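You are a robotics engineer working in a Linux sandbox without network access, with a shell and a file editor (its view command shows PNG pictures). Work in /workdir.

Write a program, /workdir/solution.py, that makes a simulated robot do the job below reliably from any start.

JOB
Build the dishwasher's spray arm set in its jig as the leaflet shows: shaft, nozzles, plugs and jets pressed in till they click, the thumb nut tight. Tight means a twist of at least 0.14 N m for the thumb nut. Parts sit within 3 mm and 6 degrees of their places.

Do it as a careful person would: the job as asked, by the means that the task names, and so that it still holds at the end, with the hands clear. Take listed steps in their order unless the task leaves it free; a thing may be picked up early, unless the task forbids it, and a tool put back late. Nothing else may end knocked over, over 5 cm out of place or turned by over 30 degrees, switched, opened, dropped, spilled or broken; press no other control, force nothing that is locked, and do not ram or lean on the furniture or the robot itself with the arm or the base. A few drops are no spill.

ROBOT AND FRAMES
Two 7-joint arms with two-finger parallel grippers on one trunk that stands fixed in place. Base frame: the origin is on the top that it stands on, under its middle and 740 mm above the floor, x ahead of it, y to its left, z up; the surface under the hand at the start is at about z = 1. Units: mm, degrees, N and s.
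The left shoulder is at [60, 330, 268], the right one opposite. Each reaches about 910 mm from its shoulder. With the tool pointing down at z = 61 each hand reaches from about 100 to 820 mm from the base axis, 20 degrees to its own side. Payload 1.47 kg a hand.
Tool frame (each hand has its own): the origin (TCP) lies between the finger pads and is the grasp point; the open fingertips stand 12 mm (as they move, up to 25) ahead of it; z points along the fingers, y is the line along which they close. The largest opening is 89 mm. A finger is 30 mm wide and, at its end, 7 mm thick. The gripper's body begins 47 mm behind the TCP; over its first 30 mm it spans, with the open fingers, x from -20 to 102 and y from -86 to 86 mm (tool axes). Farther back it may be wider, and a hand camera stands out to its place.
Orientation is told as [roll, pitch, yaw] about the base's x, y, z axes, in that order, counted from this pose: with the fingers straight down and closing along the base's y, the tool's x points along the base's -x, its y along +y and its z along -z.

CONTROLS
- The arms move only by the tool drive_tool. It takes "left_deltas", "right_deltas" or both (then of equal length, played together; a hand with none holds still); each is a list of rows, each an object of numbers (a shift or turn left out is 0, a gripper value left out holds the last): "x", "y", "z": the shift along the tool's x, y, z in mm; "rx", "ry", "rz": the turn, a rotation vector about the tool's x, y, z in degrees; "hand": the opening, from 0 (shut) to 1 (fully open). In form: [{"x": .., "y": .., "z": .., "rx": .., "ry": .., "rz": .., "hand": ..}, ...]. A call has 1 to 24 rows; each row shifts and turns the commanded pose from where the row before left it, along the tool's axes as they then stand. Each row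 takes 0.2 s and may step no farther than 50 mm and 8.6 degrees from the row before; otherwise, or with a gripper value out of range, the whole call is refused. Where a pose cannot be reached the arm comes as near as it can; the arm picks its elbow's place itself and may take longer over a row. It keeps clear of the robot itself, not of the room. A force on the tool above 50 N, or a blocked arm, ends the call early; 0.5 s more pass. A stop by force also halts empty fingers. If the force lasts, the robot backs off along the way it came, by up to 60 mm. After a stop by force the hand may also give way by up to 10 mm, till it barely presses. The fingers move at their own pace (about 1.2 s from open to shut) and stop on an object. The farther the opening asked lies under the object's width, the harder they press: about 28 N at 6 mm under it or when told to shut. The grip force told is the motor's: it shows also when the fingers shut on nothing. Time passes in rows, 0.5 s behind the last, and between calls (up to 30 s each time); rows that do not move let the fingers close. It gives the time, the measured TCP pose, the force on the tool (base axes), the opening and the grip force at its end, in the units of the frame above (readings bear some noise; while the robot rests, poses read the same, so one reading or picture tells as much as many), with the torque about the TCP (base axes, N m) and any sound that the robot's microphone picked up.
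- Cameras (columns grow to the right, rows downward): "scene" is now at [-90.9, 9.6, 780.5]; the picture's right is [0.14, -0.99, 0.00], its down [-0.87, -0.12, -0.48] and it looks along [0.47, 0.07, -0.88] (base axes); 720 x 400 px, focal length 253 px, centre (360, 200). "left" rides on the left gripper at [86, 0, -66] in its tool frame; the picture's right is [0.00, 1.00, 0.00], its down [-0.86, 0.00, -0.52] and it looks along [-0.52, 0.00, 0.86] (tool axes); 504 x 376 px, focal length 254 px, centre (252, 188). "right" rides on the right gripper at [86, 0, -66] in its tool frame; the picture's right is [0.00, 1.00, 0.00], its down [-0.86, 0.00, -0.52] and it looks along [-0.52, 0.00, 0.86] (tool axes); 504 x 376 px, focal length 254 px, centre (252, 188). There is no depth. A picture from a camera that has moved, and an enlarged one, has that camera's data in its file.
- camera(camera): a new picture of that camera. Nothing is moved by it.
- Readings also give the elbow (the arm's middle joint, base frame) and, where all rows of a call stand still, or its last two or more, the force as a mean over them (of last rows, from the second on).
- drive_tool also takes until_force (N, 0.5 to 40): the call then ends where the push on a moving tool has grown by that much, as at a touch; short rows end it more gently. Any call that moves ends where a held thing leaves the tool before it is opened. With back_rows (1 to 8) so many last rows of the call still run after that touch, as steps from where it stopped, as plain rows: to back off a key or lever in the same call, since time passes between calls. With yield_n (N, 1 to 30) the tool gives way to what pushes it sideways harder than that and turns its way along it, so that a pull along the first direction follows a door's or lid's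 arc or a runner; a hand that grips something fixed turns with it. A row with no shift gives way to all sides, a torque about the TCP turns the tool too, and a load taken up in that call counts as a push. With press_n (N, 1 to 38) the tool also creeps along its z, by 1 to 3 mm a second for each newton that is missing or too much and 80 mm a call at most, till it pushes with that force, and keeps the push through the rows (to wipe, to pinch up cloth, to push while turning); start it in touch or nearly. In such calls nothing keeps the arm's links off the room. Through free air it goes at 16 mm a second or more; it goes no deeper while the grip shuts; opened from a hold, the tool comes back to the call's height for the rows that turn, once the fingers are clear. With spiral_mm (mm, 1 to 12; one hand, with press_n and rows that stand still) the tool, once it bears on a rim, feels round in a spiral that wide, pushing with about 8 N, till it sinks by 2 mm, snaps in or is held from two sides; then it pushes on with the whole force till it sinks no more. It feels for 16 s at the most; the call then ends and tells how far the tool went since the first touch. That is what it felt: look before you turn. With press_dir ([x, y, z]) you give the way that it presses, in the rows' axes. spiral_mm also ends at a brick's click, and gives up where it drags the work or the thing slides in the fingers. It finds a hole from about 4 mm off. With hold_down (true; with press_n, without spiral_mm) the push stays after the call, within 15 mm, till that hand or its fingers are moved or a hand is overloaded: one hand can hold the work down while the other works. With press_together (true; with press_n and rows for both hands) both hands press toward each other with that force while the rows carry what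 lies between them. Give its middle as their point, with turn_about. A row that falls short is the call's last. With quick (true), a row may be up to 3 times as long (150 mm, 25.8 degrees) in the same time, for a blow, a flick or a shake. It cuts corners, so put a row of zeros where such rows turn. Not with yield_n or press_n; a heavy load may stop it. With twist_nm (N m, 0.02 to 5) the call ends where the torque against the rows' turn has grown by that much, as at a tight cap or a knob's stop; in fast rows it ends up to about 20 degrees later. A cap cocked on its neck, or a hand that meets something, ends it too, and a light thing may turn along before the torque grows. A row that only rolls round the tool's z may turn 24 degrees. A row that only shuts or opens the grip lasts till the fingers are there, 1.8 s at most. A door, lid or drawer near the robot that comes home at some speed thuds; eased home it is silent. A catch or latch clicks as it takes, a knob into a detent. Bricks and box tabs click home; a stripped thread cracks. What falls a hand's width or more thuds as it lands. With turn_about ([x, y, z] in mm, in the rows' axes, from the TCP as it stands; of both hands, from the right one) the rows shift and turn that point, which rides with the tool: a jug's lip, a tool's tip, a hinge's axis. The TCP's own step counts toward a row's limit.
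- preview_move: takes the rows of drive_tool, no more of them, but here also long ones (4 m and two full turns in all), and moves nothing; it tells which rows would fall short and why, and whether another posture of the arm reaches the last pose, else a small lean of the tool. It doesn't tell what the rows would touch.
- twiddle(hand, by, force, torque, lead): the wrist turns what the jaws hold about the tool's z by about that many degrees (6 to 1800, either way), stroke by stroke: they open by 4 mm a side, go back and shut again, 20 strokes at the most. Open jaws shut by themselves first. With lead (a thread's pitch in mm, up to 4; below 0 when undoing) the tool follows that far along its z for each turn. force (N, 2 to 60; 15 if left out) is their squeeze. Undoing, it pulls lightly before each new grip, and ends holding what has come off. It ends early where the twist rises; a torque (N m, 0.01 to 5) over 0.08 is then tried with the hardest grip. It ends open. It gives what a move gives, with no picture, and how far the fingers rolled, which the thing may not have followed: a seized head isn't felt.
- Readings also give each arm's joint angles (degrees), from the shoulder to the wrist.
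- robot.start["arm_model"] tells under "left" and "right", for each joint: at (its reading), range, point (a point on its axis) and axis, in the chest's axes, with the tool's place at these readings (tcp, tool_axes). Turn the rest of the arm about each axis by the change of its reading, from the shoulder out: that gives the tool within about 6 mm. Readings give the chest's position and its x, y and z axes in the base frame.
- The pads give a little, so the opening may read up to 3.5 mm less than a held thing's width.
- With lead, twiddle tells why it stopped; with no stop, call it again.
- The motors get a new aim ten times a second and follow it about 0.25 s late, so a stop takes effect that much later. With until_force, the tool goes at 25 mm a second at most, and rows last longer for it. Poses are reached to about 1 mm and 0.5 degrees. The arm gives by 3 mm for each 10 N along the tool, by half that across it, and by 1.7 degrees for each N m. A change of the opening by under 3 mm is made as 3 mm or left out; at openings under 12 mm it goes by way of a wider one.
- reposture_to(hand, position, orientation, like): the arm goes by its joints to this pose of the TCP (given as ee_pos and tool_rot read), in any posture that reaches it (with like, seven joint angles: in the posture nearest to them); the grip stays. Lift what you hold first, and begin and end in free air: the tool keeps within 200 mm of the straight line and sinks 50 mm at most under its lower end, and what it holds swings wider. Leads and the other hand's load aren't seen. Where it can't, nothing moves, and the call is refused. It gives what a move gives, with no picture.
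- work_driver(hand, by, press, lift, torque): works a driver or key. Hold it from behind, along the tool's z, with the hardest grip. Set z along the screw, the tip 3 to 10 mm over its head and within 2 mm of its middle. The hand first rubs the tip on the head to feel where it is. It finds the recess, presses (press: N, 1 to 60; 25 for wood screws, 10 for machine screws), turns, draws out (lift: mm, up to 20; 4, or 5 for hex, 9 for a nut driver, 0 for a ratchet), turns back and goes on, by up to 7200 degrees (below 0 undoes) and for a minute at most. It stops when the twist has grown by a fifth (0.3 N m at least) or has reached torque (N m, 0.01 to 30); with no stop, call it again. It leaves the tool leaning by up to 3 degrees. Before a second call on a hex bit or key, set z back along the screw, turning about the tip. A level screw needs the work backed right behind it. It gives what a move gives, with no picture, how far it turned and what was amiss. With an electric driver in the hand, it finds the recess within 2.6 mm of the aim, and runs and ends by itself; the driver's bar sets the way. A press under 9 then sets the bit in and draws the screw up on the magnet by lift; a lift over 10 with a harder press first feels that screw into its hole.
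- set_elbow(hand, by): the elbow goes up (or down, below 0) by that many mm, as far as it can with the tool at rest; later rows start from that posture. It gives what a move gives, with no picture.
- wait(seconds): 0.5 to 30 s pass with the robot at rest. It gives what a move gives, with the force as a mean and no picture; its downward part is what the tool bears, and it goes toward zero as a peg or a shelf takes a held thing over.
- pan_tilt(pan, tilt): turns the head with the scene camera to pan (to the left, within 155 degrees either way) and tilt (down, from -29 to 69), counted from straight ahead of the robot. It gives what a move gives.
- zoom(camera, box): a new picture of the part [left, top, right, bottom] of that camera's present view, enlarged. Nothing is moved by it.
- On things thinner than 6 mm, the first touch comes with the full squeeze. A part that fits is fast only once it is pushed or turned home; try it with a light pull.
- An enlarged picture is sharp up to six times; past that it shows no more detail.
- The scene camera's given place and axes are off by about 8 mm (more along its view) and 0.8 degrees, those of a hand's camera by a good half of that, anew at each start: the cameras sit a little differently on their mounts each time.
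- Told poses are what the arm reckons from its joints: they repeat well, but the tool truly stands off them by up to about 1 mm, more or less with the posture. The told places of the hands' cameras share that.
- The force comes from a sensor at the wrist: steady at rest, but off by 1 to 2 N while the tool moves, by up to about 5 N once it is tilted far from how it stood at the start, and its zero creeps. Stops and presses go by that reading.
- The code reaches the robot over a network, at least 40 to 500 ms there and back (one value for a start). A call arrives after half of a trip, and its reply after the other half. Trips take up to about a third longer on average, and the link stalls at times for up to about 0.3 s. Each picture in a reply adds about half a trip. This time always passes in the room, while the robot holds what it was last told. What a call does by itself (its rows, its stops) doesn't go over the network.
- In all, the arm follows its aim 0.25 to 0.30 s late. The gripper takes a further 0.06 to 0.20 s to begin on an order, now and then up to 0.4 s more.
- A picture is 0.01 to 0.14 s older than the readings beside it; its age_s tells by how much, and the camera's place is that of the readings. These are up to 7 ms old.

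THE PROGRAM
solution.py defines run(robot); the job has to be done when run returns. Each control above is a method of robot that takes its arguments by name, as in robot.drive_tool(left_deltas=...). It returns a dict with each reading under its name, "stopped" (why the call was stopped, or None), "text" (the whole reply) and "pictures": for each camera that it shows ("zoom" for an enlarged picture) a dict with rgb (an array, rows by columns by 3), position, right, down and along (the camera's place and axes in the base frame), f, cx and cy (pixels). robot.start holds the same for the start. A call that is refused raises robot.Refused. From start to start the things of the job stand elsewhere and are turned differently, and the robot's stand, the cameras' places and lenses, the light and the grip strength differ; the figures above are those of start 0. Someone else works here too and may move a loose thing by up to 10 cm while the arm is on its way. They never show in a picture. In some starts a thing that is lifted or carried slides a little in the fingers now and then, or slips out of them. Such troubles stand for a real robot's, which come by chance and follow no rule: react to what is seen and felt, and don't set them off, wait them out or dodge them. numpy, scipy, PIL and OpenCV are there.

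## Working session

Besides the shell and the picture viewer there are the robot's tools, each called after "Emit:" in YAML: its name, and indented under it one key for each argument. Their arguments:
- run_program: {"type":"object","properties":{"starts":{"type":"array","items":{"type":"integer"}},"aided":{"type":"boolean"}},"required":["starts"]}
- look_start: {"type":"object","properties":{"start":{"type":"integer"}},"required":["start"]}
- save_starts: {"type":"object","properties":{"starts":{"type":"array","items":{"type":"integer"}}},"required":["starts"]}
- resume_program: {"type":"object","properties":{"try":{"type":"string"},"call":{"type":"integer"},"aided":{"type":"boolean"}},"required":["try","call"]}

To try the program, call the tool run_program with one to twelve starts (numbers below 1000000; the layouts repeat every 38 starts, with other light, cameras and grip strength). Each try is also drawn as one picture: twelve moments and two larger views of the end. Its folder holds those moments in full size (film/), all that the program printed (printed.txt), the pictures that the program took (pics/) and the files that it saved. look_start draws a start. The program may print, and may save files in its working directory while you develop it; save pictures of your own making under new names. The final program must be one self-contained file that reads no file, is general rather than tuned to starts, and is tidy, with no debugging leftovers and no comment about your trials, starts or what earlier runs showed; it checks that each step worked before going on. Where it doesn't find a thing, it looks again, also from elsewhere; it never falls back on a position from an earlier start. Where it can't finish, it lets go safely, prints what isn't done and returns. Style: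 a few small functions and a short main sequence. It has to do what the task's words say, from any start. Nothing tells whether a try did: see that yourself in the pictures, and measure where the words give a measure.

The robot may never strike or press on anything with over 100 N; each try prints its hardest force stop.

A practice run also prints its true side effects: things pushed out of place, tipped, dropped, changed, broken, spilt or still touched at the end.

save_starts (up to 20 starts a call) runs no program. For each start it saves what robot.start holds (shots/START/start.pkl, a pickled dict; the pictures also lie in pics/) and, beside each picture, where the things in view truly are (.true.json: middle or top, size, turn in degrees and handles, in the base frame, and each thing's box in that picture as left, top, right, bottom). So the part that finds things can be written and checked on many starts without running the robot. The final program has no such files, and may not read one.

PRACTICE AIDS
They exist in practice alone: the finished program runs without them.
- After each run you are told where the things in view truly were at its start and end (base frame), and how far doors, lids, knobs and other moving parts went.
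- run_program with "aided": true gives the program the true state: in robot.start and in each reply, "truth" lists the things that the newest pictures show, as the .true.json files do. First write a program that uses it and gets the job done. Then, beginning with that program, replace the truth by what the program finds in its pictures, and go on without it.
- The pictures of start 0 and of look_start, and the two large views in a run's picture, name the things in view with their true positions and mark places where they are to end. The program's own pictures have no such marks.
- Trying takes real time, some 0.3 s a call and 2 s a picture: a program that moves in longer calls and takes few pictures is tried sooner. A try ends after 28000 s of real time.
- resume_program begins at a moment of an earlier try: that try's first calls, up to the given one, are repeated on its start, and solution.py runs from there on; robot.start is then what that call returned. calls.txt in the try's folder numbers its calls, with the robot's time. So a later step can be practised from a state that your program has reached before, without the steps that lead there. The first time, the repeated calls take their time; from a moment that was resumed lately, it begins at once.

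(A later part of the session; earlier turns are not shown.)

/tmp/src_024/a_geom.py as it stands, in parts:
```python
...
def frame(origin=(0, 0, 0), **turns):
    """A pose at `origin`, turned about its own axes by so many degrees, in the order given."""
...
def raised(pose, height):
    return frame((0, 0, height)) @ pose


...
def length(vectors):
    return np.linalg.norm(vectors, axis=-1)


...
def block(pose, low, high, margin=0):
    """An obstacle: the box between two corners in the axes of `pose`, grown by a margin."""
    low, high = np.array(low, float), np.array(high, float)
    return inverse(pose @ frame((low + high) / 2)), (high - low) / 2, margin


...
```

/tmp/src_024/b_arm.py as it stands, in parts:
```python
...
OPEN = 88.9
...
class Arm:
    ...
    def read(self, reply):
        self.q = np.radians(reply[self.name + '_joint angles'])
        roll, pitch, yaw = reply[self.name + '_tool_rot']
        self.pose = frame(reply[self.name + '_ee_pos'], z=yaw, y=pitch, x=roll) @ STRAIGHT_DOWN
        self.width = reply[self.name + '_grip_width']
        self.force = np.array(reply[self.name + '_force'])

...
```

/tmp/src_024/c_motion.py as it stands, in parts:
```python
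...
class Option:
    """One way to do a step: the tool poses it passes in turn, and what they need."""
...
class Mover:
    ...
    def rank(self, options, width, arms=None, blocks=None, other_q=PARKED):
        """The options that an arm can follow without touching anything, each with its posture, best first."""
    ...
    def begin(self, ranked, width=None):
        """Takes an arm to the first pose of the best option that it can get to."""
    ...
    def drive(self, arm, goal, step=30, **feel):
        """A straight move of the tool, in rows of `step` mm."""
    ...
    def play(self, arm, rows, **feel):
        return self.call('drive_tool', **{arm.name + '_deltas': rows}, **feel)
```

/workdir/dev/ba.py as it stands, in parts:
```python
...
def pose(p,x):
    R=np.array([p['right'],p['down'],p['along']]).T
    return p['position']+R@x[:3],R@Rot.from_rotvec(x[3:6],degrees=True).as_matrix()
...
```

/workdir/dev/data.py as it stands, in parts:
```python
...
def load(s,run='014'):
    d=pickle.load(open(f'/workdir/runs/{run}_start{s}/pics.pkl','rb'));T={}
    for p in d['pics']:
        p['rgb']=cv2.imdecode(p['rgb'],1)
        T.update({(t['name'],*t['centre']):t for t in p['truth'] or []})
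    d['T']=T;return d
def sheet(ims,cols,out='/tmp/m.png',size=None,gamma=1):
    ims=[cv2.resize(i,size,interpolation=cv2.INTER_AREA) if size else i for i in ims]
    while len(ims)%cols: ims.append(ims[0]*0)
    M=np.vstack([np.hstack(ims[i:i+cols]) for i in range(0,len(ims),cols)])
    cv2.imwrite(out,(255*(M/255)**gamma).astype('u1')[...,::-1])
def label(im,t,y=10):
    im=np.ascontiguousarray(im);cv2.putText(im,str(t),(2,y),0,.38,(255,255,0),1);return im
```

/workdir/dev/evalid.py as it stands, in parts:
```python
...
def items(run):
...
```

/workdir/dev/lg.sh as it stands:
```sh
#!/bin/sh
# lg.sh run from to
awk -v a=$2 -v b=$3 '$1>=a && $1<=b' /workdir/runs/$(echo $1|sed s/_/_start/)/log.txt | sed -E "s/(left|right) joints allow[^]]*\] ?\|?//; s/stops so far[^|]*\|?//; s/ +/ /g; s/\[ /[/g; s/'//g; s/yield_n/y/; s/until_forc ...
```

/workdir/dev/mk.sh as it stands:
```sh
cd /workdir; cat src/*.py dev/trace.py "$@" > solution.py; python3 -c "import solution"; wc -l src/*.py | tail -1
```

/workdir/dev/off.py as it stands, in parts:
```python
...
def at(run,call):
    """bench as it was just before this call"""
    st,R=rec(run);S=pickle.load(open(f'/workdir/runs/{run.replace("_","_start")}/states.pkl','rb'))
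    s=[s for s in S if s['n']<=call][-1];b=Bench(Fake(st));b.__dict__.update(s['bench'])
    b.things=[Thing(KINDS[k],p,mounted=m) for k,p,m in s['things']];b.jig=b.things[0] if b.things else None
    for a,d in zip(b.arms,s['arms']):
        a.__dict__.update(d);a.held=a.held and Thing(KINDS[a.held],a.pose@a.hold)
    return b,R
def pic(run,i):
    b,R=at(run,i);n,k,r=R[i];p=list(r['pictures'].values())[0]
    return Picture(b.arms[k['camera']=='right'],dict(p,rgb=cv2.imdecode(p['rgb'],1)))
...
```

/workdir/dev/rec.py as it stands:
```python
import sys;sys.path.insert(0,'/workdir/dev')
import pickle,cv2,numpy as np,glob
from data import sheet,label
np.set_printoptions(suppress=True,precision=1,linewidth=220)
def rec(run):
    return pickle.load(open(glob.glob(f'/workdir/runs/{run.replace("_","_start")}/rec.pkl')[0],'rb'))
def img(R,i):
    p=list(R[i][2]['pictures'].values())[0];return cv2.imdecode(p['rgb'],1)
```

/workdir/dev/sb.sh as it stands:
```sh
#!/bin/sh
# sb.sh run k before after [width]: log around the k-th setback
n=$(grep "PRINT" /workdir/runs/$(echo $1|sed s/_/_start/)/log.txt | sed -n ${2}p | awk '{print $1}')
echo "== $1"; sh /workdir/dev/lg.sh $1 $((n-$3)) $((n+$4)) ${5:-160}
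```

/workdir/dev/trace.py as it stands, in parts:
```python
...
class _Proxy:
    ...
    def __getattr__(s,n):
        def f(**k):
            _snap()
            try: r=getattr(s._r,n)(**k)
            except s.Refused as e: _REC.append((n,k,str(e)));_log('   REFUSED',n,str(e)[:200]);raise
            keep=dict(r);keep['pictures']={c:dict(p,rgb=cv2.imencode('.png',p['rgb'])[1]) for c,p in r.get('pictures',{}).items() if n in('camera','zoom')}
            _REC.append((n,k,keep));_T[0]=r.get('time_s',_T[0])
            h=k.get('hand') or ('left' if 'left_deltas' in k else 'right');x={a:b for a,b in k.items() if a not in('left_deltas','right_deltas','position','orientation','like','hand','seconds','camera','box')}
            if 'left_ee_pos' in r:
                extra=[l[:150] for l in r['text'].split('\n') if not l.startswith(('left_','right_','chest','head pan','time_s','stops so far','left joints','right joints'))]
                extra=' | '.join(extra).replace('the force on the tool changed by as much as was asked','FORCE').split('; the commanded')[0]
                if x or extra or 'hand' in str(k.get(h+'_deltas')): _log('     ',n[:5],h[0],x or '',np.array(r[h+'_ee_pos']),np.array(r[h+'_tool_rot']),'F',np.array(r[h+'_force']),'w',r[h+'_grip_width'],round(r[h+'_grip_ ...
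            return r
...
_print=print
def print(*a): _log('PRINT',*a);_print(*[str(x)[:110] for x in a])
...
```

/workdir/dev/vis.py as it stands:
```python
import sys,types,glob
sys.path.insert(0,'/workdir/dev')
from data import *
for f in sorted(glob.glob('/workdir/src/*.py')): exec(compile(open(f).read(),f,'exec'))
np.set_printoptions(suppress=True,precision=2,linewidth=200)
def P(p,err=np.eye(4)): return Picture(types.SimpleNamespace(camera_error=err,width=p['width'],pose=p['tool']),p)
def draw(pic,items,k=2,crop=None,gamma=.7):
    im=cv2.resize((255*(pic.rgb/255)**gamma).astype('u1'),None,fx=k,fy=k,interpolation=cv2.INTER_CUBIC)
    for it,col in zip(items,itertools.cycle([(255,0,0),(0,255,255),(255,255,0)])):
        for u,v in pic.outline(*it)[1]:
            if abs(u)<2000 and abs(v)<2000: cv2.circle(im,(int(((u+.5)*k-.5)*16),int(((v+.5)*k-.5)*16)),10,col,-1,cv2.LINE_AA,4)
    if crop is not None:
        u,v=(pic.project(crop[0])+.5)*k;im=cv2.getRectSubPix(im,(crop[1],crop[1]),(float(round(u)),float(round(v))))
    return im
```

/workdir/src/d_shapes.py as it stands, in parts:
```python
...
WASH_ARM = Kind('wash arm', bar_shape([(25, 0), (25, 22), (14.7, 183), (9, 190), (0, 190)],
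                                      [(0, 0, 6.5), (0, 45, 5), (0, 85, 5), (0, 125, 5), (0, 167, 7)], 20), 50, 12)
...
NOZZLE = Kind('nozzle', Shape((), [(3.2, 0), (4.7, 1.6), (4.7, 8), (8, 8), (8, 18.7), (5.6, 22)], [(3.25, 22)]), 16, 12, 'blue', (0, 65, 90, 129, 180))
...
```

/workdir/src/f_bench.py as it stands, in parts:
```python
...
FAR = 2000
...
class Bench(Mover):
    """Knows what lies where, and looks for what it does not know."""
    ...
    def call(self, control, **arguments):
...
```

View /tmp/m.png

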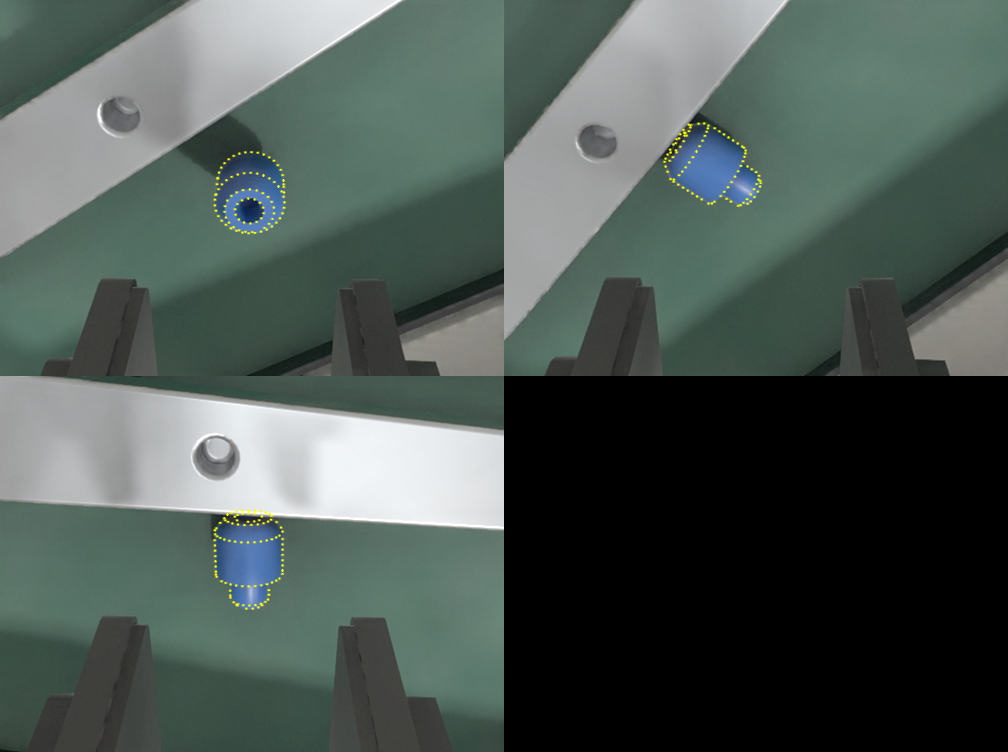

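```bash
cd /workdir && sh dev/sb.sh 025_18 1 8 30 170; sh dev/sb.sh 025_18 3 22 30 170
```

```text
== 025_18
 194 433.5 refresh left True plug[174 396 11]t180 [0.6 2.8 0. ]
 196 438.9 drive l {uf: 8} [181.3 410.3 28.5] [0.3 -40. -120.2] F [-0.4 -0.3 1. ] w 34.6 0 
 197 440.6 drive l [181.3 410.2 28.4] [0.1 -39.9 -120.1] F [-0.3 0.3 0.1] w 0.0 19 
 198 442.3 drive l [181.7 410.4 28.8] [0.1 -39.9 -120.1] F [0.4 0.2 1.6] w 27.5 0 
 199 443.6 PRINT Setback: the fingers missed the plug
 200 446.4 drive l [199.5 441.6 69.8] [0.1 -39.9 -120.1] F [-0.2 0.2 -0.1] w 89.0 0 
 204 450.4 scan left [204. 384. 239.] pics 3 plug[152 309 11]t180
 206 461.7 drive r [212.5 -330.1 460. ] [0.2 -29.9 -180. ] F [-0.2 -0.3 -0.4] w 34.9 0 
 210 467.4 refresh right True plug[156 306 11]t180 [4. -2.5 0. ]
 212 473.3 drive r {uf: 8} [170.7 298.3 28.6] [0.2 -39.7 149.8] F [-0.3 0.2 1.8] w 34.9 0 
 213 475.0 drive r [171.9 298.4 29.1] [0.1 -39.8 149.9] F [0.5 -0.7 3.4] w 19.5 22 
 214 476.9 PUTDOWN right plug 140
 218 490.0 drive r {uf: 3} [249.4 2.3 34.2] [0.2 50. 90.5] F [-0.6 0.9 -0.3] w 19.5 23 st 13: FORCE
 219 491.5 drive r [249.4 2.3 34.1] [0.2 50. 90.5] F [-0.6 1.1 -0.9] w 28.5 0 
 222 499.8 drive l [212.8 330.1 460.2] [0. -30. 180.] F [-0.9 -0.3 -0.6] w 34.9 0 
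 225 503.6 refresh left True plug[249 -17 12]t90 [-0.2 -1.2 -4.3]
 227 508.6 drive l {uf: 8} [249.2 -32.6 31.8] [0.1 -26. 89.9] F [0. 0.2 0.5] w 34.9 0 
 228 510.1 drive l [249.6 -33.1 31.6] [0. -25.9 90. ] F [1.5 0.2 2.1] w 20.8 22 
 229 511.8 PUTDOWN left plug 64
== 025_18
 368 799.3 locate True 0.9 0.91 [0.8 0.4 -0. ] r[0. 0. -0.3] at [372.1 265.2 64. ]
 370 803.8 drive l {uf: 6} [373.6 265.6 111.2] [0.1 0.2 179.5] F [-1.1 0.5 0.7] w 16.0 23 
 370 803.8 home [373.1 265.3 100.8] now [373.6 265.6 111.2]
 371 807.2 drive l {y: 1, uf: 7} [373.7 265.4 106.7] [-0.1 -0.5 179.4] F [-0.8 0.6 2.4] w 16.0 23 st 13: FORCE
 372 812.6 drive l {y: 2.5, uf: 26} [374.4 265.3 97.6] [0.1 0.3 179.4] F [-1.4 0.4 3.5] w 15.7 23 st 23: FORCE
 373 812.6 hold 0.64 [-3.5 0. -6.7] r[0. -10.1 -0. ] at [-4.6 0.1 30.1]
 374 815.4 drive l [374.4 265.2 97.3] [0. 0.3 179.4] F [-0.6 0.6 1.8] w 24.3 0 
 376 819.2 drive l [373.5 265.6 157.1] [0.1 0.4 179.4] F [-0.6 0.5 0.8] w 89.0 0 
 378 820.8 locate True 0.91 0.91 [0.1 0.1 -0. ] r[0. 0. 0.] at [372.1 265.3 64. ]
 378 820.8 is_in True 0.65 [0.4 0.1 3.6] r[-0.2 0.8 0. ]
 378 820.8 COMEDOWN
 379 823.9 drive l [424.5 265.2 206.8] [-0.1 -8.9 179.9] F [-0.7 0.6 0.7] w 0.0 19 
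 381 830.9 drive l {uf: 8} [372.5 264.8 115.9] [-0.2 0. 179.5] F [-1. 0.4 2.1] w 0.0 17 st 22: FORCE
 382 834.2 drive l {press_n: 33} [375.4 263.6 114.7] [0. 0.2 179.4] F [-11.3 -0.6 33.8] w 0.0 17 
 384 838.9 drive l [372.5 265.1 174.8] [0.1 0.1 179.4] F [-0.7 0.6 1. ] w 88.3 0 
 386 840.9 locate True 0.89 0.89 [-0.5 1.6 -0. ] r[0. 0. 0.1] at [371.6 266.9 64. ]
 388 844.2 locate True 0.88 0.88 [0.8 -1.8 -0. ] r[0. 0. -0.1] at [372.4 265.2 64. ]
 390 847.3 locate True 0.8 0.8 [-0.4 -0.9 -0. ] r[0. 0. 0.2] at [372. 264.3 64. ]
 390 847.3 is_in False 0.7 [0.5 -0.5 5.8] r[0.1 0.5 -0. ]
 390 847.3 PRINT Setback: the nozzle is not in its seat
 392 850.8 SEARCH [371.9 229.3 14. ] nozzle
 394 853.7 SEARCH [371.9 229.3 72. ] nozzle nozzle[374 266 83]t0
 395 857.5 drive l [399.4 244.8 242.5] [-0.2 5.8 -150.2] F [-0.4 0.8 1. ] w 29.4 0 
 398 860.2 refresh left True nozzle[374 267 83]t0 [-0.1 1.1 0. ]
 400 865.3 drive l {uf: 8} [374.3 267.7 109.4] [-0.2 -0.1 -135.1] F [-1.2 0.9 0.7] w 29.4 0 
 401 867.0 drive l [374.5 267.2 109.6] [-0.3 -0.1 -135.1] F [-0.6 0.4 0.9] w 16.0 23 
 405 872.2 hold 0.51 [0.7 0.3 0.8] r[0.1 2.5 -0.1] at [0.2 0.3 38.4]
 406 872.2 locate True 0.93 0.93 [-1.2 1.2 -0. ] r[0. 0. 0.1] at [370.9 265.4 64. ]
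 408 877.5 drive l {uf: 6} [373. 265.8 113. ] [0.4 -2.7 179.7] F [-0.6 0.5 1.1] w 16.0 23 
 408 877.5 home [372.4 265.8 102.4] now [373. 265.8 113. ]
 409 879.9 drive l {y: 1, uf: 7} [373.3 265.5 111.9] [-0.1 -2.9 179.7] F [-0.4 0.7 0.6] w 16.0 23 st 8: FORCE
 410 885.6 drive l {y: 2.5, uf: 26} [380.4 265.3 101. ] [0.2 -2.2 179.6] F [-2.3 -0.3 25.6] w 16.0 23 
 411 885.6 hold 0.76 [-11.6 -0.1 -9.2] r[0.1 -40.1 0.1] at [-11.4 0.1 29.3]
 412 889.5 PRINT Setback: the nozzle did not find its way in
 412 889.5 PUTDOWN left nozzle 38
 417 905.6 drive l {uf: 3} [242.8 57.5 35. ] [0.1 37.3 -135. ] F [-0.2 0.8 1.2] w 15.7 23 st 14: FORCE
 418 907.5 drive l [242.8 57.5 34.9] [0.1 37.3 -135. ] F [-0.1 0.8 0.7] w 23.7 0 
 420 910.8 drive l [218.9 33.4 83.4] [0.1 37.3 -135. ] F [0.3 1. 1.1] w 29.4 0 
```

```bash
cd /workdir && cat dev/evalaim.py; sh dev/sb.sh 025_18 2 12 4 170;  python3 dev/evalaim.py 025_18 2>&1 | tail -32 | cut -c1-200
```

```text
__name__='x'
exec(open('/workdir/dev/evalhold.py').read())
import collections
D=collections.defaultdict(list)
H={'seal ring':20,'wash arm':38,'sleeve':58,'rinse arm':82,'thumb nut':108}
_fit=fit;F=[]
def fit(*a): F.append(_fit(*a));return F[-1]
for run in sys.argv[1:]:
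    b0,R=at(run,0);st=rec(run)[0]
    for a in b0.arms: a.read(st);calibrate(a,[st['pictures'][a.name]])
    for cur,place,n in cases(run):
        b,R=at(run,n);i=[a.held is not None for a in b.arms].index(True);a=b.arms[i];a.camera_error=b0.arms[i].camera_error;k=KINDS[cur]
        def P(n): p=list(R[n][2]['pictures'].values())[0];return Picture(a,dict(p,rgb=cv2.imdecode(p['rgb'],1)))
        M=lambda k:[t for t in b.things if t.kind is k and t.mounted]
        if k is SHAFT: seat=Seat(k,b.jig,place,12)
        elif k in STEMMED: seat=Seat(k,M(RINSE_ARM if k is JET else WASH_ARM)[0],place,8)
        else: h=H.get(cur,98 if M(BUSH) else 28);seat=Seat(k,M(SHAFT)[0],(0,0,h),123-h)
        part=Thing(k,a.pose@a.hold);s=check_hold(a,P(n));h0=seat.home
        if k in LONG_THINGS: locate(b,seat,P(n),part,250)
        ok=locate(b,seat,P(n+1),part,45+seat.depth/2);sup=max(F[-1][1],F[-2][1])
        m=[j for j in range(n+2,n+9) if 'yield_n' in R[j][1]]
        if not m: print(run,n,cur,ok,sup,(seat.home-h0)[:3,3]);continue
        e=at(run,m[-1]+1)[0].arms[i].pose;d=((e@a.hold)[:3,3]-seat.home[:3,3])*(1,1,0)@e[:3,:3]
        D[cur].append((d[0],d[1],s,sup))
        if abs(d[:2]).max()>1.3 or sup<.5: print(run,n,cur,d[:2],round(sup,2),(seat.home-h0)[:3,3])
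np.set_printoptions(precision=2)
for k,v in D.items(): print('  ',k,len(v),np.median(v,0),np.std(v,0)[:2])
== 025_18
 242 544.0 drive l {uf: 8} [409.7 -137.1 39.5] [-0.3 0.2 -134.8] F [-0.5 -0.2 1. ] w 34.9 0 
 243 545.7 drive l [409.7 -137.1 39.8] [-0.3 0.2 -134.8] F [-0.6 0.2 1.2] w 20.8 23 
 247 551.8 hold 0.7 [-0.7 0. 0. ] r[-0.1 -0.5 -0. ] at [0.2 0. 37.8]
 248 551.8 locate True 0.91 0.91 [-0.1 1.2 -0. ] r[0. 0. 0.2] at [370.5 347.6 64. ]
 250 556.3 drive l {uf: 6} [370.3 347.4 113.6] [-0.1 0.7 -149.6] F [-0.2 0. 0.6] w 20.8 23 
 250 556.3 home [370. 347.3 101.8] now [370.3 347.4 113.6]
 251 559.6 drive l {y: 1, uf: 7} [371.2 347.5 109.1] [-0.2 0.2 -149.5] F [-0.9 0. 2.8] w 20.8 23 st 13: FORCE
 252 565.4 drive l {y: 2.5, uf: 26} [369.4 346.3 97.6] [0.2 0.9 -149.6] F [-0.8 -0.1 1.9] w 20.8 22 st 24: FORCE
 253 565.4 hold 0.54 [6.5 -0.1 -11.6] r[-0.2 26.3 0.4] at [6.7 -0.1 26.2]
 254 569.4 PRINT Setback: the plug did not find its way in
 254 569.4 PUTDOWN left plug 26
025_18 81 shaft [-2.1  0.3] 0.63 [ 1.4  2.4 -0. ]
Traceback (most recent call last):
  File "/workdir/dev/evalaim.py", line 20, in <module>
    ok=locate(b,seat,P(n+1),part,45+seat.depth/2);sup=max(F[-1][1],F[-2][1])
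                     ~^^^^^
  File "/workdir/dev/evalaim.py", line 13, in P
    def P(n): p=list(R[n][2]['pictures'].values())[0];return Picture(a,dict(p,rgb=cv2.imdecode(p['rgb'],1)))
                ~~~~~~~~~~~~~~~~~~~~~~~~~~~~~~~~~~^^^
IndexError: list index out of range
```

```bash
cd /workdir && cat dev/evalhold.py | head -20; cat > dev/aims.py <<'E'
"""aim errors from logs: final xy of a clicked part minus planned home, in tool axes"""
import re,sys,glob,numpy as np,collections
np.set_printoptions(suppress=True,precision=1,linewidth=220)
V=lambda s:np.array(s.split(),float)
for f in sorted(glob.glob(f'/workdir/runs/{sys.argv[1]}*/log.txt')):
    L=open(f).read().split('\n');D=collections.defaultdict(list)
    for i,l in enumerate(L):
        if 'MOUNT' in l: cur=l.split('MOUNT')[1].split('(')[0].strip()
        if ' home ' in l and cur in('plug','nozzle','jet'):
            h=V(re.findall(r'\[(.*?)\]',l)[0])
            for m in L[i+1:i+3]:
                if 'snap' in m or 'click' in m:
                    p,r,F=[V(x) for x in re.findall(r'\[(.*?)\]',m)[:3]];y=np.radians(r[2]);d=p-h
                    D[m.split()[3]].append((-(d[0]*np.cos(y)+d[1]*np.sin(y)),-d[0]*np.sin(y)+d[1]*np.cos(y),d[2]));break
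            else: D['miss'].append(L[i+1].split()[3]+l.split()[0])
    print(f.split('/')[-2],'miss',D.pop('miss',[]))
    for k,v in D.items(): print('   ',k,len(v),np.mean(v,0),np.std(v,0),'|',[l[12:] for l in L[:2] if 'cal '+k in l][0])
E
python3 dev/aims.py 025
```

```text
exec(open('/workdir/dev/off.py').read())
NAMES={'shaft':'arm shaft','seal ring':'seal ring','bush':'bearing bush','wash arm':'wash arm','rinse arm':'rinse arm','plug':'flush plug','nozzle':'wash nozzle','jet':'rinse jet','sleeve':'spacer sleeve','thumb nut':'thumb nut'}
def cases(run):
    for l in open(f'/workdir/runs/{run.replace("_","_start")}/log.txt'):
        if 'MOUNT' in l: cur=l.split('MOUNT ')[1].split(' (')[0];place=eval(l[l.index('('):])
        if ' hold ' in l and 'None' not in l: yield cur,place,int(l.split()[0])-1
def truth(R,i,name,near):
    c=[t for t in R[i][2].get('truth',[]) if t['name'].startswith(NAMES[name])]
    return min(c,key=lambda t:length(np.array(t['centre'])-near),default=None)
if __name__=='__main__':
  np.set_printoptions(precision=1)
  for run in sys.argv[1:]:
    for cur,place,n in cases(run):
        b,R=at(run,n);a=[a for a in b.arms if a.held][0];h0=a.hold.copy();p=pic(run,n);t0=time.time()
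        s=check_hold(a,p);h1=a.hold;dt=time.time()-t0
        ry=lambda h:np.degrees(np.arctan2(-h[0,2],-h[2,2]))
        t=truth(R,n,cur,a.pose[:3,3]);o=f'{run} {n} {cur[:6]:6s} s{s:.2f} d{(h1-h0)[[0,2],3]} r{ry(h1):.1f}'
        if t: o+=f" | true dz {((a.pose@h1)[2,3]+KINDS[cur].shape.height/2-t['centre'][2]):.1f} tilt {t['tilt']}"
        pad=frame((0,0,fingertip(a.width)-5))
        for z,y in ((-3,0),(7,0),(2,20)):
025_start0 miss ['l205']
    l 10 [-0.2  0.2 -1.2] [0.5 0.6 1.4] | cal left 0.95 [ 0.4 -1.  13. ] r[-0.  -0.   0.1]
    r 1 [ 1.7  0.  -1.5] [0. 0. 0.] | cal right 0.96 [ 3.2 -4.8  7.9] r[-0.  -0.  -0.1]
025_start18 miss ['l250', 'l370', 'l408']
    l 12 [-0.2  0.  -3.3] [0.3 0.5 0.8] | cal left 0.94 [ 0.7 -1.4 -3.5] r[ 0.  -0.   0.1]
025_start2 miss []
    l 12 [ 0.1 -0.  -3.6] [0.5 0.3 1.3] | cal left 0.92 [ 3.7 -0.9  7.7] r[0.  0.  0.3]
025_start21 miss []
    l 5 [-0.4 -0.3 -0.4] [0.4 0.1 0.2] | cal left 0.89 [-3.8  3.6 -1.8] r[ 0.  -0.   0.2]
    r 7 [-0.3 -0.2 -2.7] [0.5 0.5 0.9] | cal right 0.96 [-4.3 -0.2  2. ] r[0.  0.  0.3]
025_start24 miss []
025_start27 miss []
025_start30 miss ['l313']
    l 3 [ 0.7 -0.5 -4.4] [0.8 0.2 0.8] | cal left 0.95 [-0.6  0.9 -0.4] r[ 0.  0. -0.]
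    r 9 [ 0.5  0.  -3.1] [0.7 0.3 0.6] | cal right 0.96 [-3.4 -4.2 -2.5] r[-0.   0.  -0.6]
025_start35 miss []
    l 12 [ 0.  -0.  -2.6] [0.5 0.4 1.2] | cal left 0.93 [ 2.1  4.7 -3.3] r[ 0.   0.  -0.1]
025_start6 miss ['l297']
    r 5 [ 0.2  0.3 -2.4] [0.5 0.7 1.7] | cal right 0.96 [-0.4 -2.9  3.9] r[0.  0.  0.2]
    l 6 [-0.  -0.5 -2.3] [0.3 0.4 1.1] | cal left 0.97 [0.1 2.1 9.1] r[ 0. -0. -0.]
025_start7 miss []
    r 5 [-0.5  0.4 -2.9] [0.4 0.3 1.1] | cal right 0.97 [2.6 0.  9.2] r[-0.  -0.   0.2]
    l 7 [ 0.4 -0.2 -2.5] [0.4 0.3 1.1] | cal left 0.94 [-3.8 -0.3 10.4] r[-0.   0.   0.1]
025_start8 miss ['l521', 'r574']
    l 7 [ 0.6  0.1 -3.9] [0.7 0.7 0.4] | cal left 0.92 [ 4.2 -3.6 -3.7] r[-0.  -0.  -0.4]
    r 3 [ 0.3  0.4 -2.9] [0.9 0.3 0.7] | cal right 0.97 [3.2 1.9 2.2] r[ 0.   0.  -0.1]
025_start9 miss ['l259', 'r305']
    r 1 [ 1.4  0.5 -0.1] [0. 0. 0.] | cal right 0.96 [2.7 4.3 7.7] r[ 0.  -0.  -0.3]
    l 5 [ 0.8 -0.3 -3.8] [0.4 0.4 1.2] | cal left 0.97 [-1.8  0.5 -8.1] r[ 0.  -0.  -0.4]
```

```bash
cd /workdir && cat > /tmp/a.py <<'E'
exec(open('/workdir/dev/off.py').read())
run='025_18';st,R=rec(run)
ims=[]
for i in (246,247,252,366,367,372):
    p=pic(run,i);b,_=at(run,i+1);a=b.arms[0]
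    ims.append(label(draw(p,[(a.held.kind.shape if a.held else NOZZLE.shape,a.pose@a.hold)]+[(t.kind.shape,t.pose) for t in b.things if t.kind is WASH_ARM],1),str(i)))
sheet(ims,3)
for i in list(range(244,256))+list(range(364,392)):
    r=R[i][2]
    print(i,R[i][0],r.get('left_ee_pos'),[(t['name'][:6],t['centre'],t['tilt'],t['yaw']) for t in r.get('truth',[]) if t['centre'][2]>55 and (abs(t['centre'][1]-(347 if i<300 else 265))<12 or t['name']=='wash arm')])
E
python3 /tmp/a.py
```

```text
244 reposture_to [369.5, 345.8, 144.6] [('wash a', [370.0, 180.0, 62.0], 0, 90.0), ('flush ', [369.0, 346.0, 118.0], 2, 21.0)]
245 wait [369.7, 345.9, 144.8] [('wash a', [370.0, 180.0, 62.0], 0, 90.0), ('flush ', [370.0, 346.0, 119.0], 2, 21.0)]
246 zoom None [('wash a', [370.0, 180.0, 62.0], 0, 90.0), ('flush ', [370.0, 346.0, 119.0], 2, 21.0)]
247 zoom None [('wash a', [370.0, 180.0, 62.0], 0, 90.0), ('flush ', [370.0, 346.0, 119.0], 2, 21.0)]
248 drive_tool [369.7, 347.0, 121.5] [('wash a', [370.0, 180.0, 62.0], 0, 90.0), ('flush ', [370.0, 347.0, 95.0], 1, 21.0)]
249 drive_tool [370.3, 347.4, 113.6] [('wash a', [370.0, 180.0, 62.0], 0, 90.0), ('flush ', [370.0, 348.0, 87.0], 1, 21.0)]
250 drive_tool [371.2, 347.5, 109.1] [('wash a', [370.0, 180.0, 62.0], 0, 90.0), ('flush ', [371.0, 348.0, 83.0], 1, 21.0)]
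251 drive_tool [369.4, 346.3, 97.6] [('wash a', [370.0, 180.0, 62.0], 0, 90.0), ('flush ', [369.0, 346.0, 80.0], 26, 17.0)]
252 zoom None [('wash a', [370.0, 180.0, 62.0], 0, 90.0), ('flush ', [369.0, 346.0, 80.0], 26, 17.0)]
253 drive_tool [370.2, 347.3, 132.8] [('wash a', [370.0, 180.0, 62.0], 0, 90.0), ('flush ', [370.0, 347.0, 115.0], 26, 17.0)]
254 reposture_to [370.1, 346.8, 240.3] [('wash a', [370.0, 180.0, 62.0], 0, 90.0), ('flush ', [370.0, 347.0, 223.0], 26, 17.0)]
255 reposture_to [247.9, -22.1, 240.4] [('wash a', [370.0, 180.0, 62.0], 0, 90.0)]
364 reposture_to [371.9, 264.3, 143.8] [('wash a', [370.0, 181.0, 62.0], 0, 90.0), ('wash n', [370.0, 265.0, 119.0], 1, 117.0)]
365 wait [372.2, 264.5, 143.8] [('wash a', [370.0, 181.0, 62.0], 0, 90.0), ('wash n', [370.0, 265.0, 119.0], 1, 117.0)]
366 zoom None [('wash a', [370.0, 181.0, 62.0], 0, 90.0), ('wash n', [370.0, 265.0, 119.0], 1, 117.0)]
367 zoom None [('wash a', [370.0, 181.0, 62.0], 0, 90.0), ('wash n', [370.0, 265.0, 119.0], 1, 117.0)]
368 drive_tool [372.8, 265.5, 120.8] [('wash a', [370.0, 181.0, 62.0], 0, 90.0), ('wash n', [371.0, 266.0, 95.0], 0, 117.0)]
369 drive_tool [373.6, 265.6, 111.2] [('wash a', [370.0, 181.0, 62.0], 0, 90.0), ('wash n', [372.0, 265.0, 86.0], 0, 117.0)]
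370 drive_tool [373.7, 265.4, 106.7] [('wash a', [370.0, 181.0, 62.0], 0, 90.0), ('wash n', [372.0, 266.0, 81.0], 5, 117.0)]
371 drive_tool [374.4, 265.3, 97.6] [('wash a', [370.0, 181.0, 62.0], 0, 90.0), ('wash n', [372.0, 266.0, 79.0], 10, 118.0)]
372 zoom None [('wash a', [370.0, 181.0, 62.0], 0, 90.0), ('wash n', [372.0, 266.0, 79.0], 10, 118.0)]
373 drive_tool [374.4, 265.2, 97.3] [('wash a', [370.0, 181.0, 62.0], 0, 90.0), ('wash n', [372.0, 266.0, 80.0], 7, 118.0)]
374 drive_tool [373.2, 265.7, 157.3] [('wash a', [370.0, 181.0, 62.0], 0, 90.0), ('wash n', [372.0, 266.0, 80.0], 7, 118.0)]
375 drive_tool [373.5, 265.6, 157.1] [('wash a', [370.0, 181.0, 62.0], 0, 90.0), ('wash n', [372.0, 266.0, 80.0], 7, 118.0)]
376 reposture_to [424.8, 265.2, 207.1] [('wash a', [370.0, 181.0, 62.0], 0, 90.0), ('wash n', [372.0, 266.0, 80.0], 7, 118.0)]
377 zoom None [('wash a', [370.0, 181.0, 62.0], 0, 90.0), ('wash n', [372.0, 266.0, 80.0], 7, 118.0)]
378 drive_tool [424.5, 265.2, 206.8] [('wash a', [370.0, 181.0, 62.0], 0, 90.0), ('wash n', [372.0, 266.0, 80.0], 7, 118.0)]
379 reposture_to [372.3, 265.0, 133.4] [('wash a', [370.0, 181.0, 62.0], 0, 90.0), ('wash n', [372.0, 266.0, 80.0], 7, 118.0)]
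380 drive_tool [372.5, 264.8, 115.9] [('wash a', [370.0, 181.0, 62.0], 0, 90.0), ('wash n', [372.0, 266.0, 80.0], 7, 118.0)]
381 drive_tool [375.4, 263.6, 114.7] [('wash a', [371.0, 181.0, 62.0], 0, 90.0), ('wash n', [373.0, 265.0, 79.0], 16, 117.0)]
382 drive_tool [372.5, 265.1, 174.7] [('wash a', [370.0, 181.0, 62.0], 0, 90.0), ('wash n', [371.0, 265.0, 80.0], 2, 118.0)]
383 drive_tool [372.5, 265.1, 174.8] [('wash a', [370.0, 181.0, 62.0], 0, 90.0), ('wash n', [371.0, 265.0, 80.0], 2, 118.0)]
384 reposture_to [398.2, 310.9, 207.3] [('wash a', [370.0, 181.0, 62.0], 0, 90.0), ('wash n', [371.0, 265.0, 80.0], 2, 118.0)]
385 zoom None [('wash a', [370.0, 181.0, 62.0], 0, 90.0), ('wash n', [371.0, 265.0, 80.0], 2, 118.0)]
386 reposture_to [424.4, 266.1, 207.2] [('wash a', [370.0, 181.0, 62.0], 0, 90.0), ('wash n', [371.0, 265.0, 80.0], 2, 118.0)]
387 zoom None [('wash a', [370.0, 181.0, 62.0], 0, 90.0), ('wash n', [371.0, 265.0, 80.0], 2, 118.0)]
388 reposture_to [399.4, 219.4, 207.0] [('wash a', [370.0, 181.0, 62.0], 0, 90.0), ('wash n', [371.0, 265.0, 80.0], 2, 118.0)]
389 zoom None [('wash a', [370.0, 181.0, 62.0], 0, 90.0), ('wash n', [371.0, 265.0, 80.0], 2, 118.0)]
390 reposture_to [434.7, 264.9, 170.8] [('wash a', [370.0, 181.0, 62.0], 0, 90.0), ('wash n', [371.0, 265.0, 80.0], 2, 118.0)]
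391 zoom None [('wash a', [370.0, 181.0, 62.0], 0, 90.0), ('wash n', [371.0, 265.0, 80.0], 2, 118.0)]
```

View /tmp/m.png

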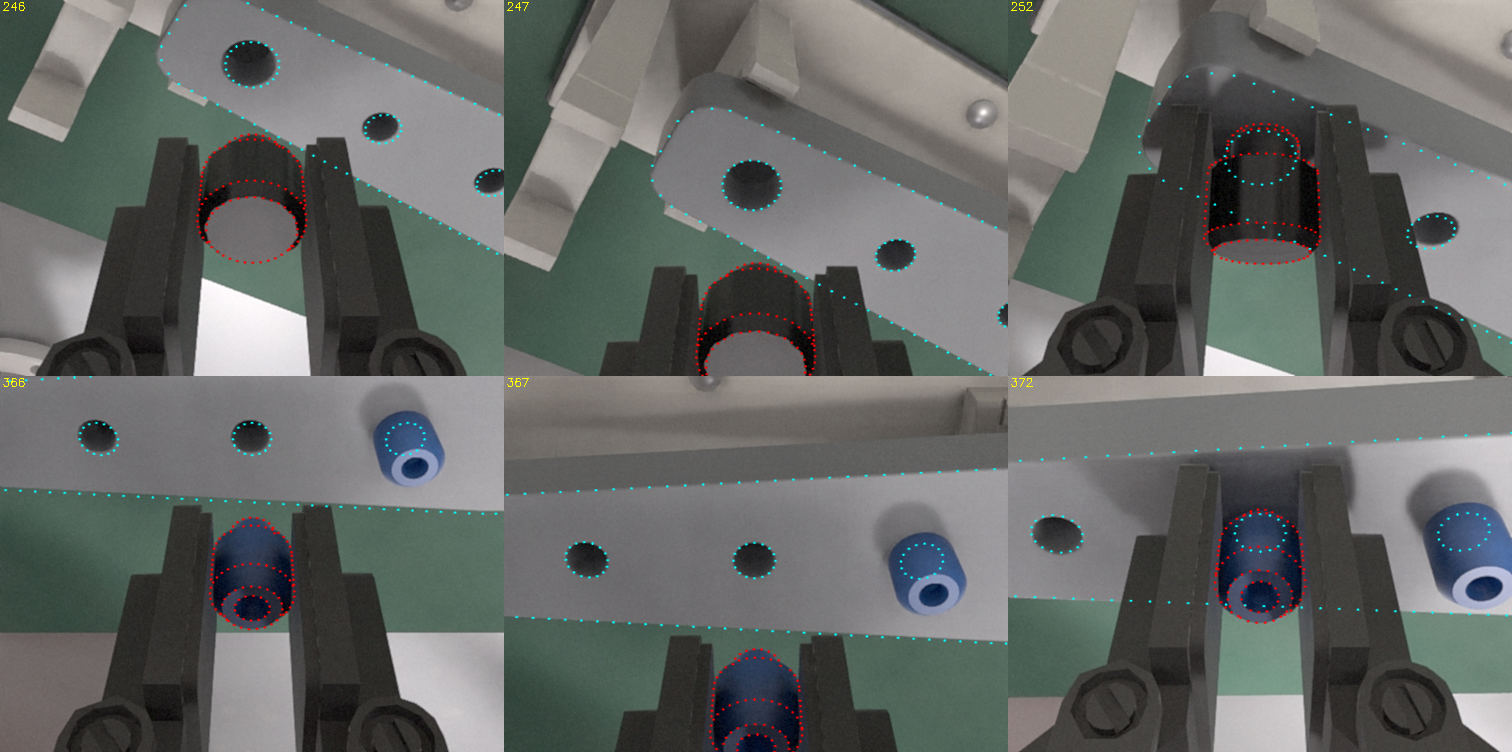

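```bash
cd /workdir && cat > dev/presses.py <<'E'
exec(open('/workdir/dev/off.py').read())
np.set_printoptions(precision=1)
import re
rows=[]
for f in sorted(glob.glob(f'/workdir/runs/{sys.argv[1]}*/log.txt')):
    run=f.split('/')[-2].replace('start','');L=open(f).read().split('\n');st,R=rec(run)
    S=pickle.load(open(f.replace('log.txt','states.pkl'),'rb'));S={s['n']:s for s in S}
    for i,l in enumerate(L):
        if 'MOUNT' in l: cur=l.split('MOUNT')[1].split('(')[0].strip()
        if ' home ' in l and cur in('plug','nozzle','jet'):
            n=int(l.split()[0]);h=np.array(re.findall(r'\[(.*?)\]',l)[0].split(),float);j=int('right_deltas' in R[n][1]);nm=('left','right')[j]
            P=lambda k:S[k]['arms'][j]['pose']
            ax=P(n)[:3,:3];d=lambda k:((P(k)[:3,3]-h)*(1,1,0)@ax)[:2]
            heard=any(s in str(R[k][2].get('heard')) for k in (n,n+1) for s in('snap','click'))
            tr=lambda k:min([t for t in R[k][2]['truth'] if cur in t['name']],key=lambda t:length(np.array(t['centre'])-P(n)[:3,3]+(0,0,25)))
            print(run,n,cur[:3],nm[0],'OK  ' if heard else 'MISS','pos',d(n),'touch',d(n+1),'end',d(n+2),'sunk %.1f'%(h[2]+8-P(n+1)[2,3]),'true z',tr(n)['centre'][2]-(123 if cur=='jet' else 83),'tilt',tr(n-1)['tilt'],tr(n)['tilt'],'F',np.array(R[n][2][nm+'_force'])@ax,'hz %.1f'%S[n]['arms'][j]['hold'][2,3],'g',round(R[n][2][nm+'_grip_force']))
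E
python3 dev/presses.py 025 > /tmp/p.txt; grep MISS /tmp/p.txt; grep OK /tmp/p.txt | awk 'NR%3==0'
```

```text
025_0 205 plu l MISS pos [ 0.5 -0.1] touch [ 1.  -0.2] end [ 0.7 -1.9] sunk 2.1 true z 0.0 tilt 3 3 F [ 0.   0.4 -1.8] hz 37.5 g 28
025_18 250 plu l MISS pos [0.3 0.1] touch [1.1 0.4] end [-1.   0.6] sunk 0.7 true z 0.0 tilt 1 1 F [-0.7 -0.5 -2.8] hz 37.8 g 23
025_18 370 noz l MISS pos [ 0.5 -0.3] touch [ 0.6 -0.1] end [ 1.3 -0. ] sunk 2.1 true z -2.0 tilt 0 5 F [-0.8 -0.6 -2.4] hz 36.8 g 23
025_18 408 noz l MISS pos [ 0.6 -0. ] touch [0.9 0.3] end [8.  0.5] sunk -1.5 true z 0.0 tilt 5 7 F [-0.4 -0.7 -0.6] hz 38.4 g 23
025_30 313 noz l MISS pos [0.2 0.4] touch [0.7 0.3] end [1.  0.7] sunk 1.6 true z 0.0 tilt 1 0 F [ 0.1 -0.1 -1.5] hz 40.9 g 28
025_6 297 noz l MISS pos [ 0.4 -0.3] touch [ 0.5 -0.2] end [1. 0.] sunk 2.2 true z -2.0 tilt 1 4 F [-0.6 -0.7 -1.2] hz 36.3 g 28
025_8 521 jet l MISS pos [ 0.8 -0.7] touch [-0.3  0.2] end [-0.1  0.2] sunk 6.7 true z -112.0 tilt 0 0 F [ 0.1  0.4 -2.7] hz 36.9 g 28
025_8 574 jet r MISS pos [-0.4  0.3] touch [-0.1  0.2] end [-0.3 -0.1] sunk 6.8 true z -7.0 tilt 1 1 F [-0.9 -0.4 -1.5] hz 36.0 g 28
025_9 259 noz l MISS pos [0.1 0.1] touch [ 0.2 -0.5] end [ 3.1 -0. ] sunk 2.0 true z -2.0 tilt 3 2 F [-0.8 -0.1 -0.9] hz 40.4 g 24
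025_9 305 noz r MISS pos [-0.8 -0.3] touch [ 0.7 -0.1] end [-0.6 -2. ] sunk 1.4 true z 0.0 tilt 13 13 F [-0.8  0.5 -0.7] hz 41.6 g 24
025_0 308 noz l OK   pos [-0.5  1.1] touch [ 0.5 -0.9] end [ 0.7 -0.8] sunk 0.7 true z -2.0 tilt 1 1 F [-0.3  0.5 -1.8] hz 37.1 g 28
025_0 370 noz l OK   pos [ 0.5 -0.5] touch [ 1.1 -0.1] end [ 0.  -0.1] sunk 1.2 true z -2.0 tilt 0 0 F [ 0.4  0.1 -1.9] hz 36.0 g 28
025_0 478 jet l OK   pos [0.3 0.2] touch [0.3 0.3] end [0.5 0.9] sunk 5.9 true z -6.0 tilt 1 1 F [-0.1  0.1 -0.3] hz 36.2 g 28
025_18 184 plu l OK   pos [-0.2 -0.5] touch [ 0.1 -0.3] end [ 0.1 -0.3] sunk 6.9 true z -7.0 tilt 1 0 F [-1.   0.2 -2.8] hz 38.8 g 23
025_18 316 noz l OK   pos [ 0.4 -0.7] touch [ 0.8 -0.1] end [-0.1 -0.1] sunk 2.1 true z -2.0 tilt 0 1 F [ 0.1 -0.9 -3.1] hz 36.9 g 23
025_18 454 noz l OK   pos [-0.1  0.3] touch [-0.1  0. ] end [-0.   0.2] sunk 2.3 true z -2.0 tilt 1 0 F [-0.1 -0.9 -2.7] hz 37.2 g 23
025_18 554 jet l OK   pos [ 0.1 -0.4] touch [ 0.4 -0.8] end [-0.1  0.4] sunk 1.2 true z -2.0 tilt 2 2 F [-0.8  0.7 -0.6] hz 36.9 g 23
025_2 176 plu l OK   pos [ 0.1 -0.4] touch [ 0.  -0.1] end [0.1 0. ] sunk 7.0 true z -7.0 tilt 1 0 F [ 0.2 -0.5 -0.7] hz 38.6 g 26
025_2 265 noz l OK   pos [0.1 0. ] touch [-0.2  0.4] end [0.3 0.4] sunk 2.0 true z -2.0 tilt 1 1 F [ 0.5 -0.6 -2.8] hz 37.4 g 26
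025_2 326 noz l OK   pos [ 0.1 -0.1] touch [0.3 0.1] end [ 0.1 -0.5] sunk 1.2 true z -2.0 tilt 1 1 F [-0.2 -0.8 -1.8] hz 37.8 g 26
025_2 459 jet l OK   pos [0.7 0.4] touch [-0.5 -0.2] end [-0.1 -0.3] sunk 6.7 true z -7.0 tilt 2 2 F [-0.6 -0.8 -2.8] hz 36.7 g 26
025_21 182 plu l OK   pos [ 0.1 -0. ] touch [-0.1 -0.3] end [-1.  -0.3] sunk 6.7 true z -7.0 tilt 1 1 F [-0.2  0.3 -1.4] hz 38.5 g 28
025_21 239 noz l OK   pos [-0.2 -0.1] touch [-0.  -0.4] end [-0.5 -0.5] sunk 1.7 true z -2.0 tilt 1 0 F [-0.6  0.3 -1.2] hz 37.2 g 27
025_21 298 noz l OK   pos [ 0.1 -0.2] touch [ 0.3 -0.4] end [ 0.3 -0.3] sunk 2.0 true z -2.0 tilt 1 1 F [-0.   0.2 -1.1] hz 36.9 g 28
025_21 415 jet r OK   pos [0.2 0.2] touch [-0.1 -0.3] end [-0.1  0.1] sunk 6.7 true z -7.0 tilt 1 1 F [ 0.5  0.5 -0.6] hz 36.6 g 28
025_30 188 plu l OK   pos [-0.4  0.1] touch [ 0.1 -0.3] end [ 1.7 -0.2] sunk 6.7 true z -7.0 tilt 1 1 F [ 0.8  0.  -0.9] hz 38.0 g 27
025_30 250 noz r OK   pos [0.1 0.3] touch [-0.   0.4] end [-0.1 -0. ] sunk 2.0 true z -2.0 tilt 1 1 F [-0.3 -0.  -1.1] hz 36.7 g 28
025_30 384 noz r OK   pos [ 0.1 -0.1] touch [ 0.4 -0.3] end [ 0.8 -0.3] sunk 2.0 true z -2.0 tilt 1 1 F [ 0.1  0.1 -1.6] hz 38.0 g 27
025_30 502 jet r OK   pos [-0.4 -0.2] touch [-0.2 -0.2] end [-0.2  0.2] sunk 6.6 true z -112.0 tilt 0 0 F [ 0.1  0.3 -1.9] hz 37.2 g 28
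025_35 213 plu l OK   pos [-0.3 -0.3] touch [-0.2 -0.3] end [ 0.5 -1. ] sunk 6.8 true z -7.0 tilt 0 1 F [ 0.2  0.4 -1.4] hz 38.4 g 23
025_35 289 noz l OK   pos [-0.4  0.8] touch [-0.3  0.1] end [-0.  -0.4] sunk 2.0 true z -2.0 tilt 2 1 F [-0.8  0.4 -2.1] hz 37.7 g 23
025_35 344 noz l OK   pos [0.4 0.9] touch [ 0.6 -0.2] end [-0.2 -0.1] sunk 2.3 true z -2.0 tilt 1 2 F [-0.3  0.3 -2.3] hz 36.9 g 22
025_35 444 jet l OK   pos [0. 0.] touch [ 0.1 -0.2] end [ 0.7 -0.5] sunk 6.7 true z -7.0 tilt 1 1 F [ 0.3  0.2 -0.5] hz 37.1 g 23
025_6 182 plu r OK   pos [0.4 0.1] touch [-0.2  0. ] end [0.5 0.9] sunk 7.1 true z -7.0 tilt 0 1 F [-0.7  0.6 -1.9] hz 37.8 g 28
025_6 239 noz l OK   pos [ 0.3 -0.2] touch [ 0.4 -0.6] end [-0.  -0.8] sunk 2.0 true z -2.0 tilt 0 2 F [-0.6 -1.  -1.2] hz 36.3 g 28
025_6 330 noz l OK   pos [0.1 0.2] touch [ 0.3 -0.5] end [ 0.  -0.9] sunk 1.7 true z -2.0 tilt 0 3 F [ 0.1 -1.1 -1.4] hz 36.4 g 28
025_6 506 jet l OK   pos [0.  0.1] touch [-0.2 -0.7] end [-0.3  0.1] sunk 6.8 true z -7.0 tilt 2 2 F [-0.6 -0.4  0.3] hz 36.6 g 28
025_7 216 plu l OK   pos [-0.2  0.3] touch [0.3 0.1] end [ 1.1 -0.2] sunk 6.9 true z -7.0 tilt 1 0 F [-0.5 -0.1 -0.9] hz 38.1 g 24
025_7 280 noz l OK   pos [ 0.3 -0.3] touch [-0.2 -0.7] end [ 0.1 -0.3] sunk 1.7 true z -2.0 tilt 0 0 F [-0.2  0.2 -1.7] hz 36.8 g 24
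025_7 373 noz l OK   pos [ 0.5 -0.5] touch [-0.  -0.7] end [ 0.3 -0.4] sunk 2.0 true z -2.0 tilt 0 0 F [ 0.2  0.3 -1.5] hz 37.0 g 24
025_7 501 jet l OK   pos [-0.6 -0.5] touch [0. 0.] end [ 0.7 -0.4] sunk 2.6 true z -8.0 tilt 0 0 F [-0.2  0.3  0.2] hz 36.5 g 24
025_8 238 plu r OK   pos [0.9 0.5] touch [-0.1  0.3] end [-0.8  0.8] sunk 7.1 true z -7.0 tilt 0 0 F [ 0.6 -0.6 -0.4] hz 38.0 g 28
025_8 313 noz l OK   pos [0.1 0.3] touch [-0.1 -0.3] end [-0.2 -0.2] sunk 2.2 true z -2.0 tilt 1 0 F [-0.4 -0.2 -1.6] hz 37.0 g 28
025_8 376 noz l OK   pos [ 0.  -0.7] touch [ 0.5 -0.1] end [ 0.7 -0.3] sunk 2.1 true z -2.0 tilt 1 1 F [-0.   0.1 -1.7] hz 37.6 g 28
025_9 187 plu r OK   pos [0.3 0.4] touch [1.2 0.7] end [1.4 0.4] sunk 6.9 true z -7.0 tilt 0 1 F [-0.8 -0.2 -1.4] hz 37.4 g 25
025_9 356 noz l OK   pos [0.3 0.2] touch [0.4 0.7] end [ 0.6 -0.1] sunk 1.6 true z -2.0 tilt 1 1 F [-0.3 -0.6 -0.7] hz 37.2 g 25
```

```bash
cd /workdir && cat > /tmp/x1.py <<'E'

def run(robot):
    b=Bench(robot);a=b.arms[0]
    b.unknown=[block(np.eye(4),(150,-FAR,0),(FAR,FAR,140))]
    f=open('out.txt','w')
    for place,turn in (((370,265,240),0),((370,-20,240),30)):
        home=frame(place,z=turn,x=180)
        b.begin(b.rank([Option([raised(home,30)])],OPEN,[a]))
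        def e(): return np.round((a.pose[:3,3]-home[:3,3])@home[:3,:3],1).tolist()
        for feel in ({},dict(until_force=7),dict(until_force=7,yield_n=1),dict(until_force=7,yield_n=2.5)):
            b.drive(a,home,20);o=[e()]
            b.call('wait',seconds=1);o.append(e())
            for k in range(6):
                b.play(a,[{'z':0.7}]*7,**feel);o.append(e())
            b.call('wait',seconds=1);o.append(e())
            _print('blind',feel,*o,file=f)
            b.drive(a,home,20);o=[e()]
            for k in range(6):
                b.drive(a,raised(home,-5*(k+1)),0.7,**feel);o.append(e())
            _print('corr ',feel,*o,file=f)
        b.drive(a,home,20);o=[e()]
        for k in range(6):
            r=b.drive(a,home);o.append(e())
        _print('still',*o,file=f)
        o=[]
        for k in range(4):
            r=b.play(a,[{'z':0}]);o.append(e())
        _print('zero',*o,file=f)
    _print(r['text'],file=f)
E
sh dev/mk.sh /tmp/x1.py
```

```text
 1444 total
```

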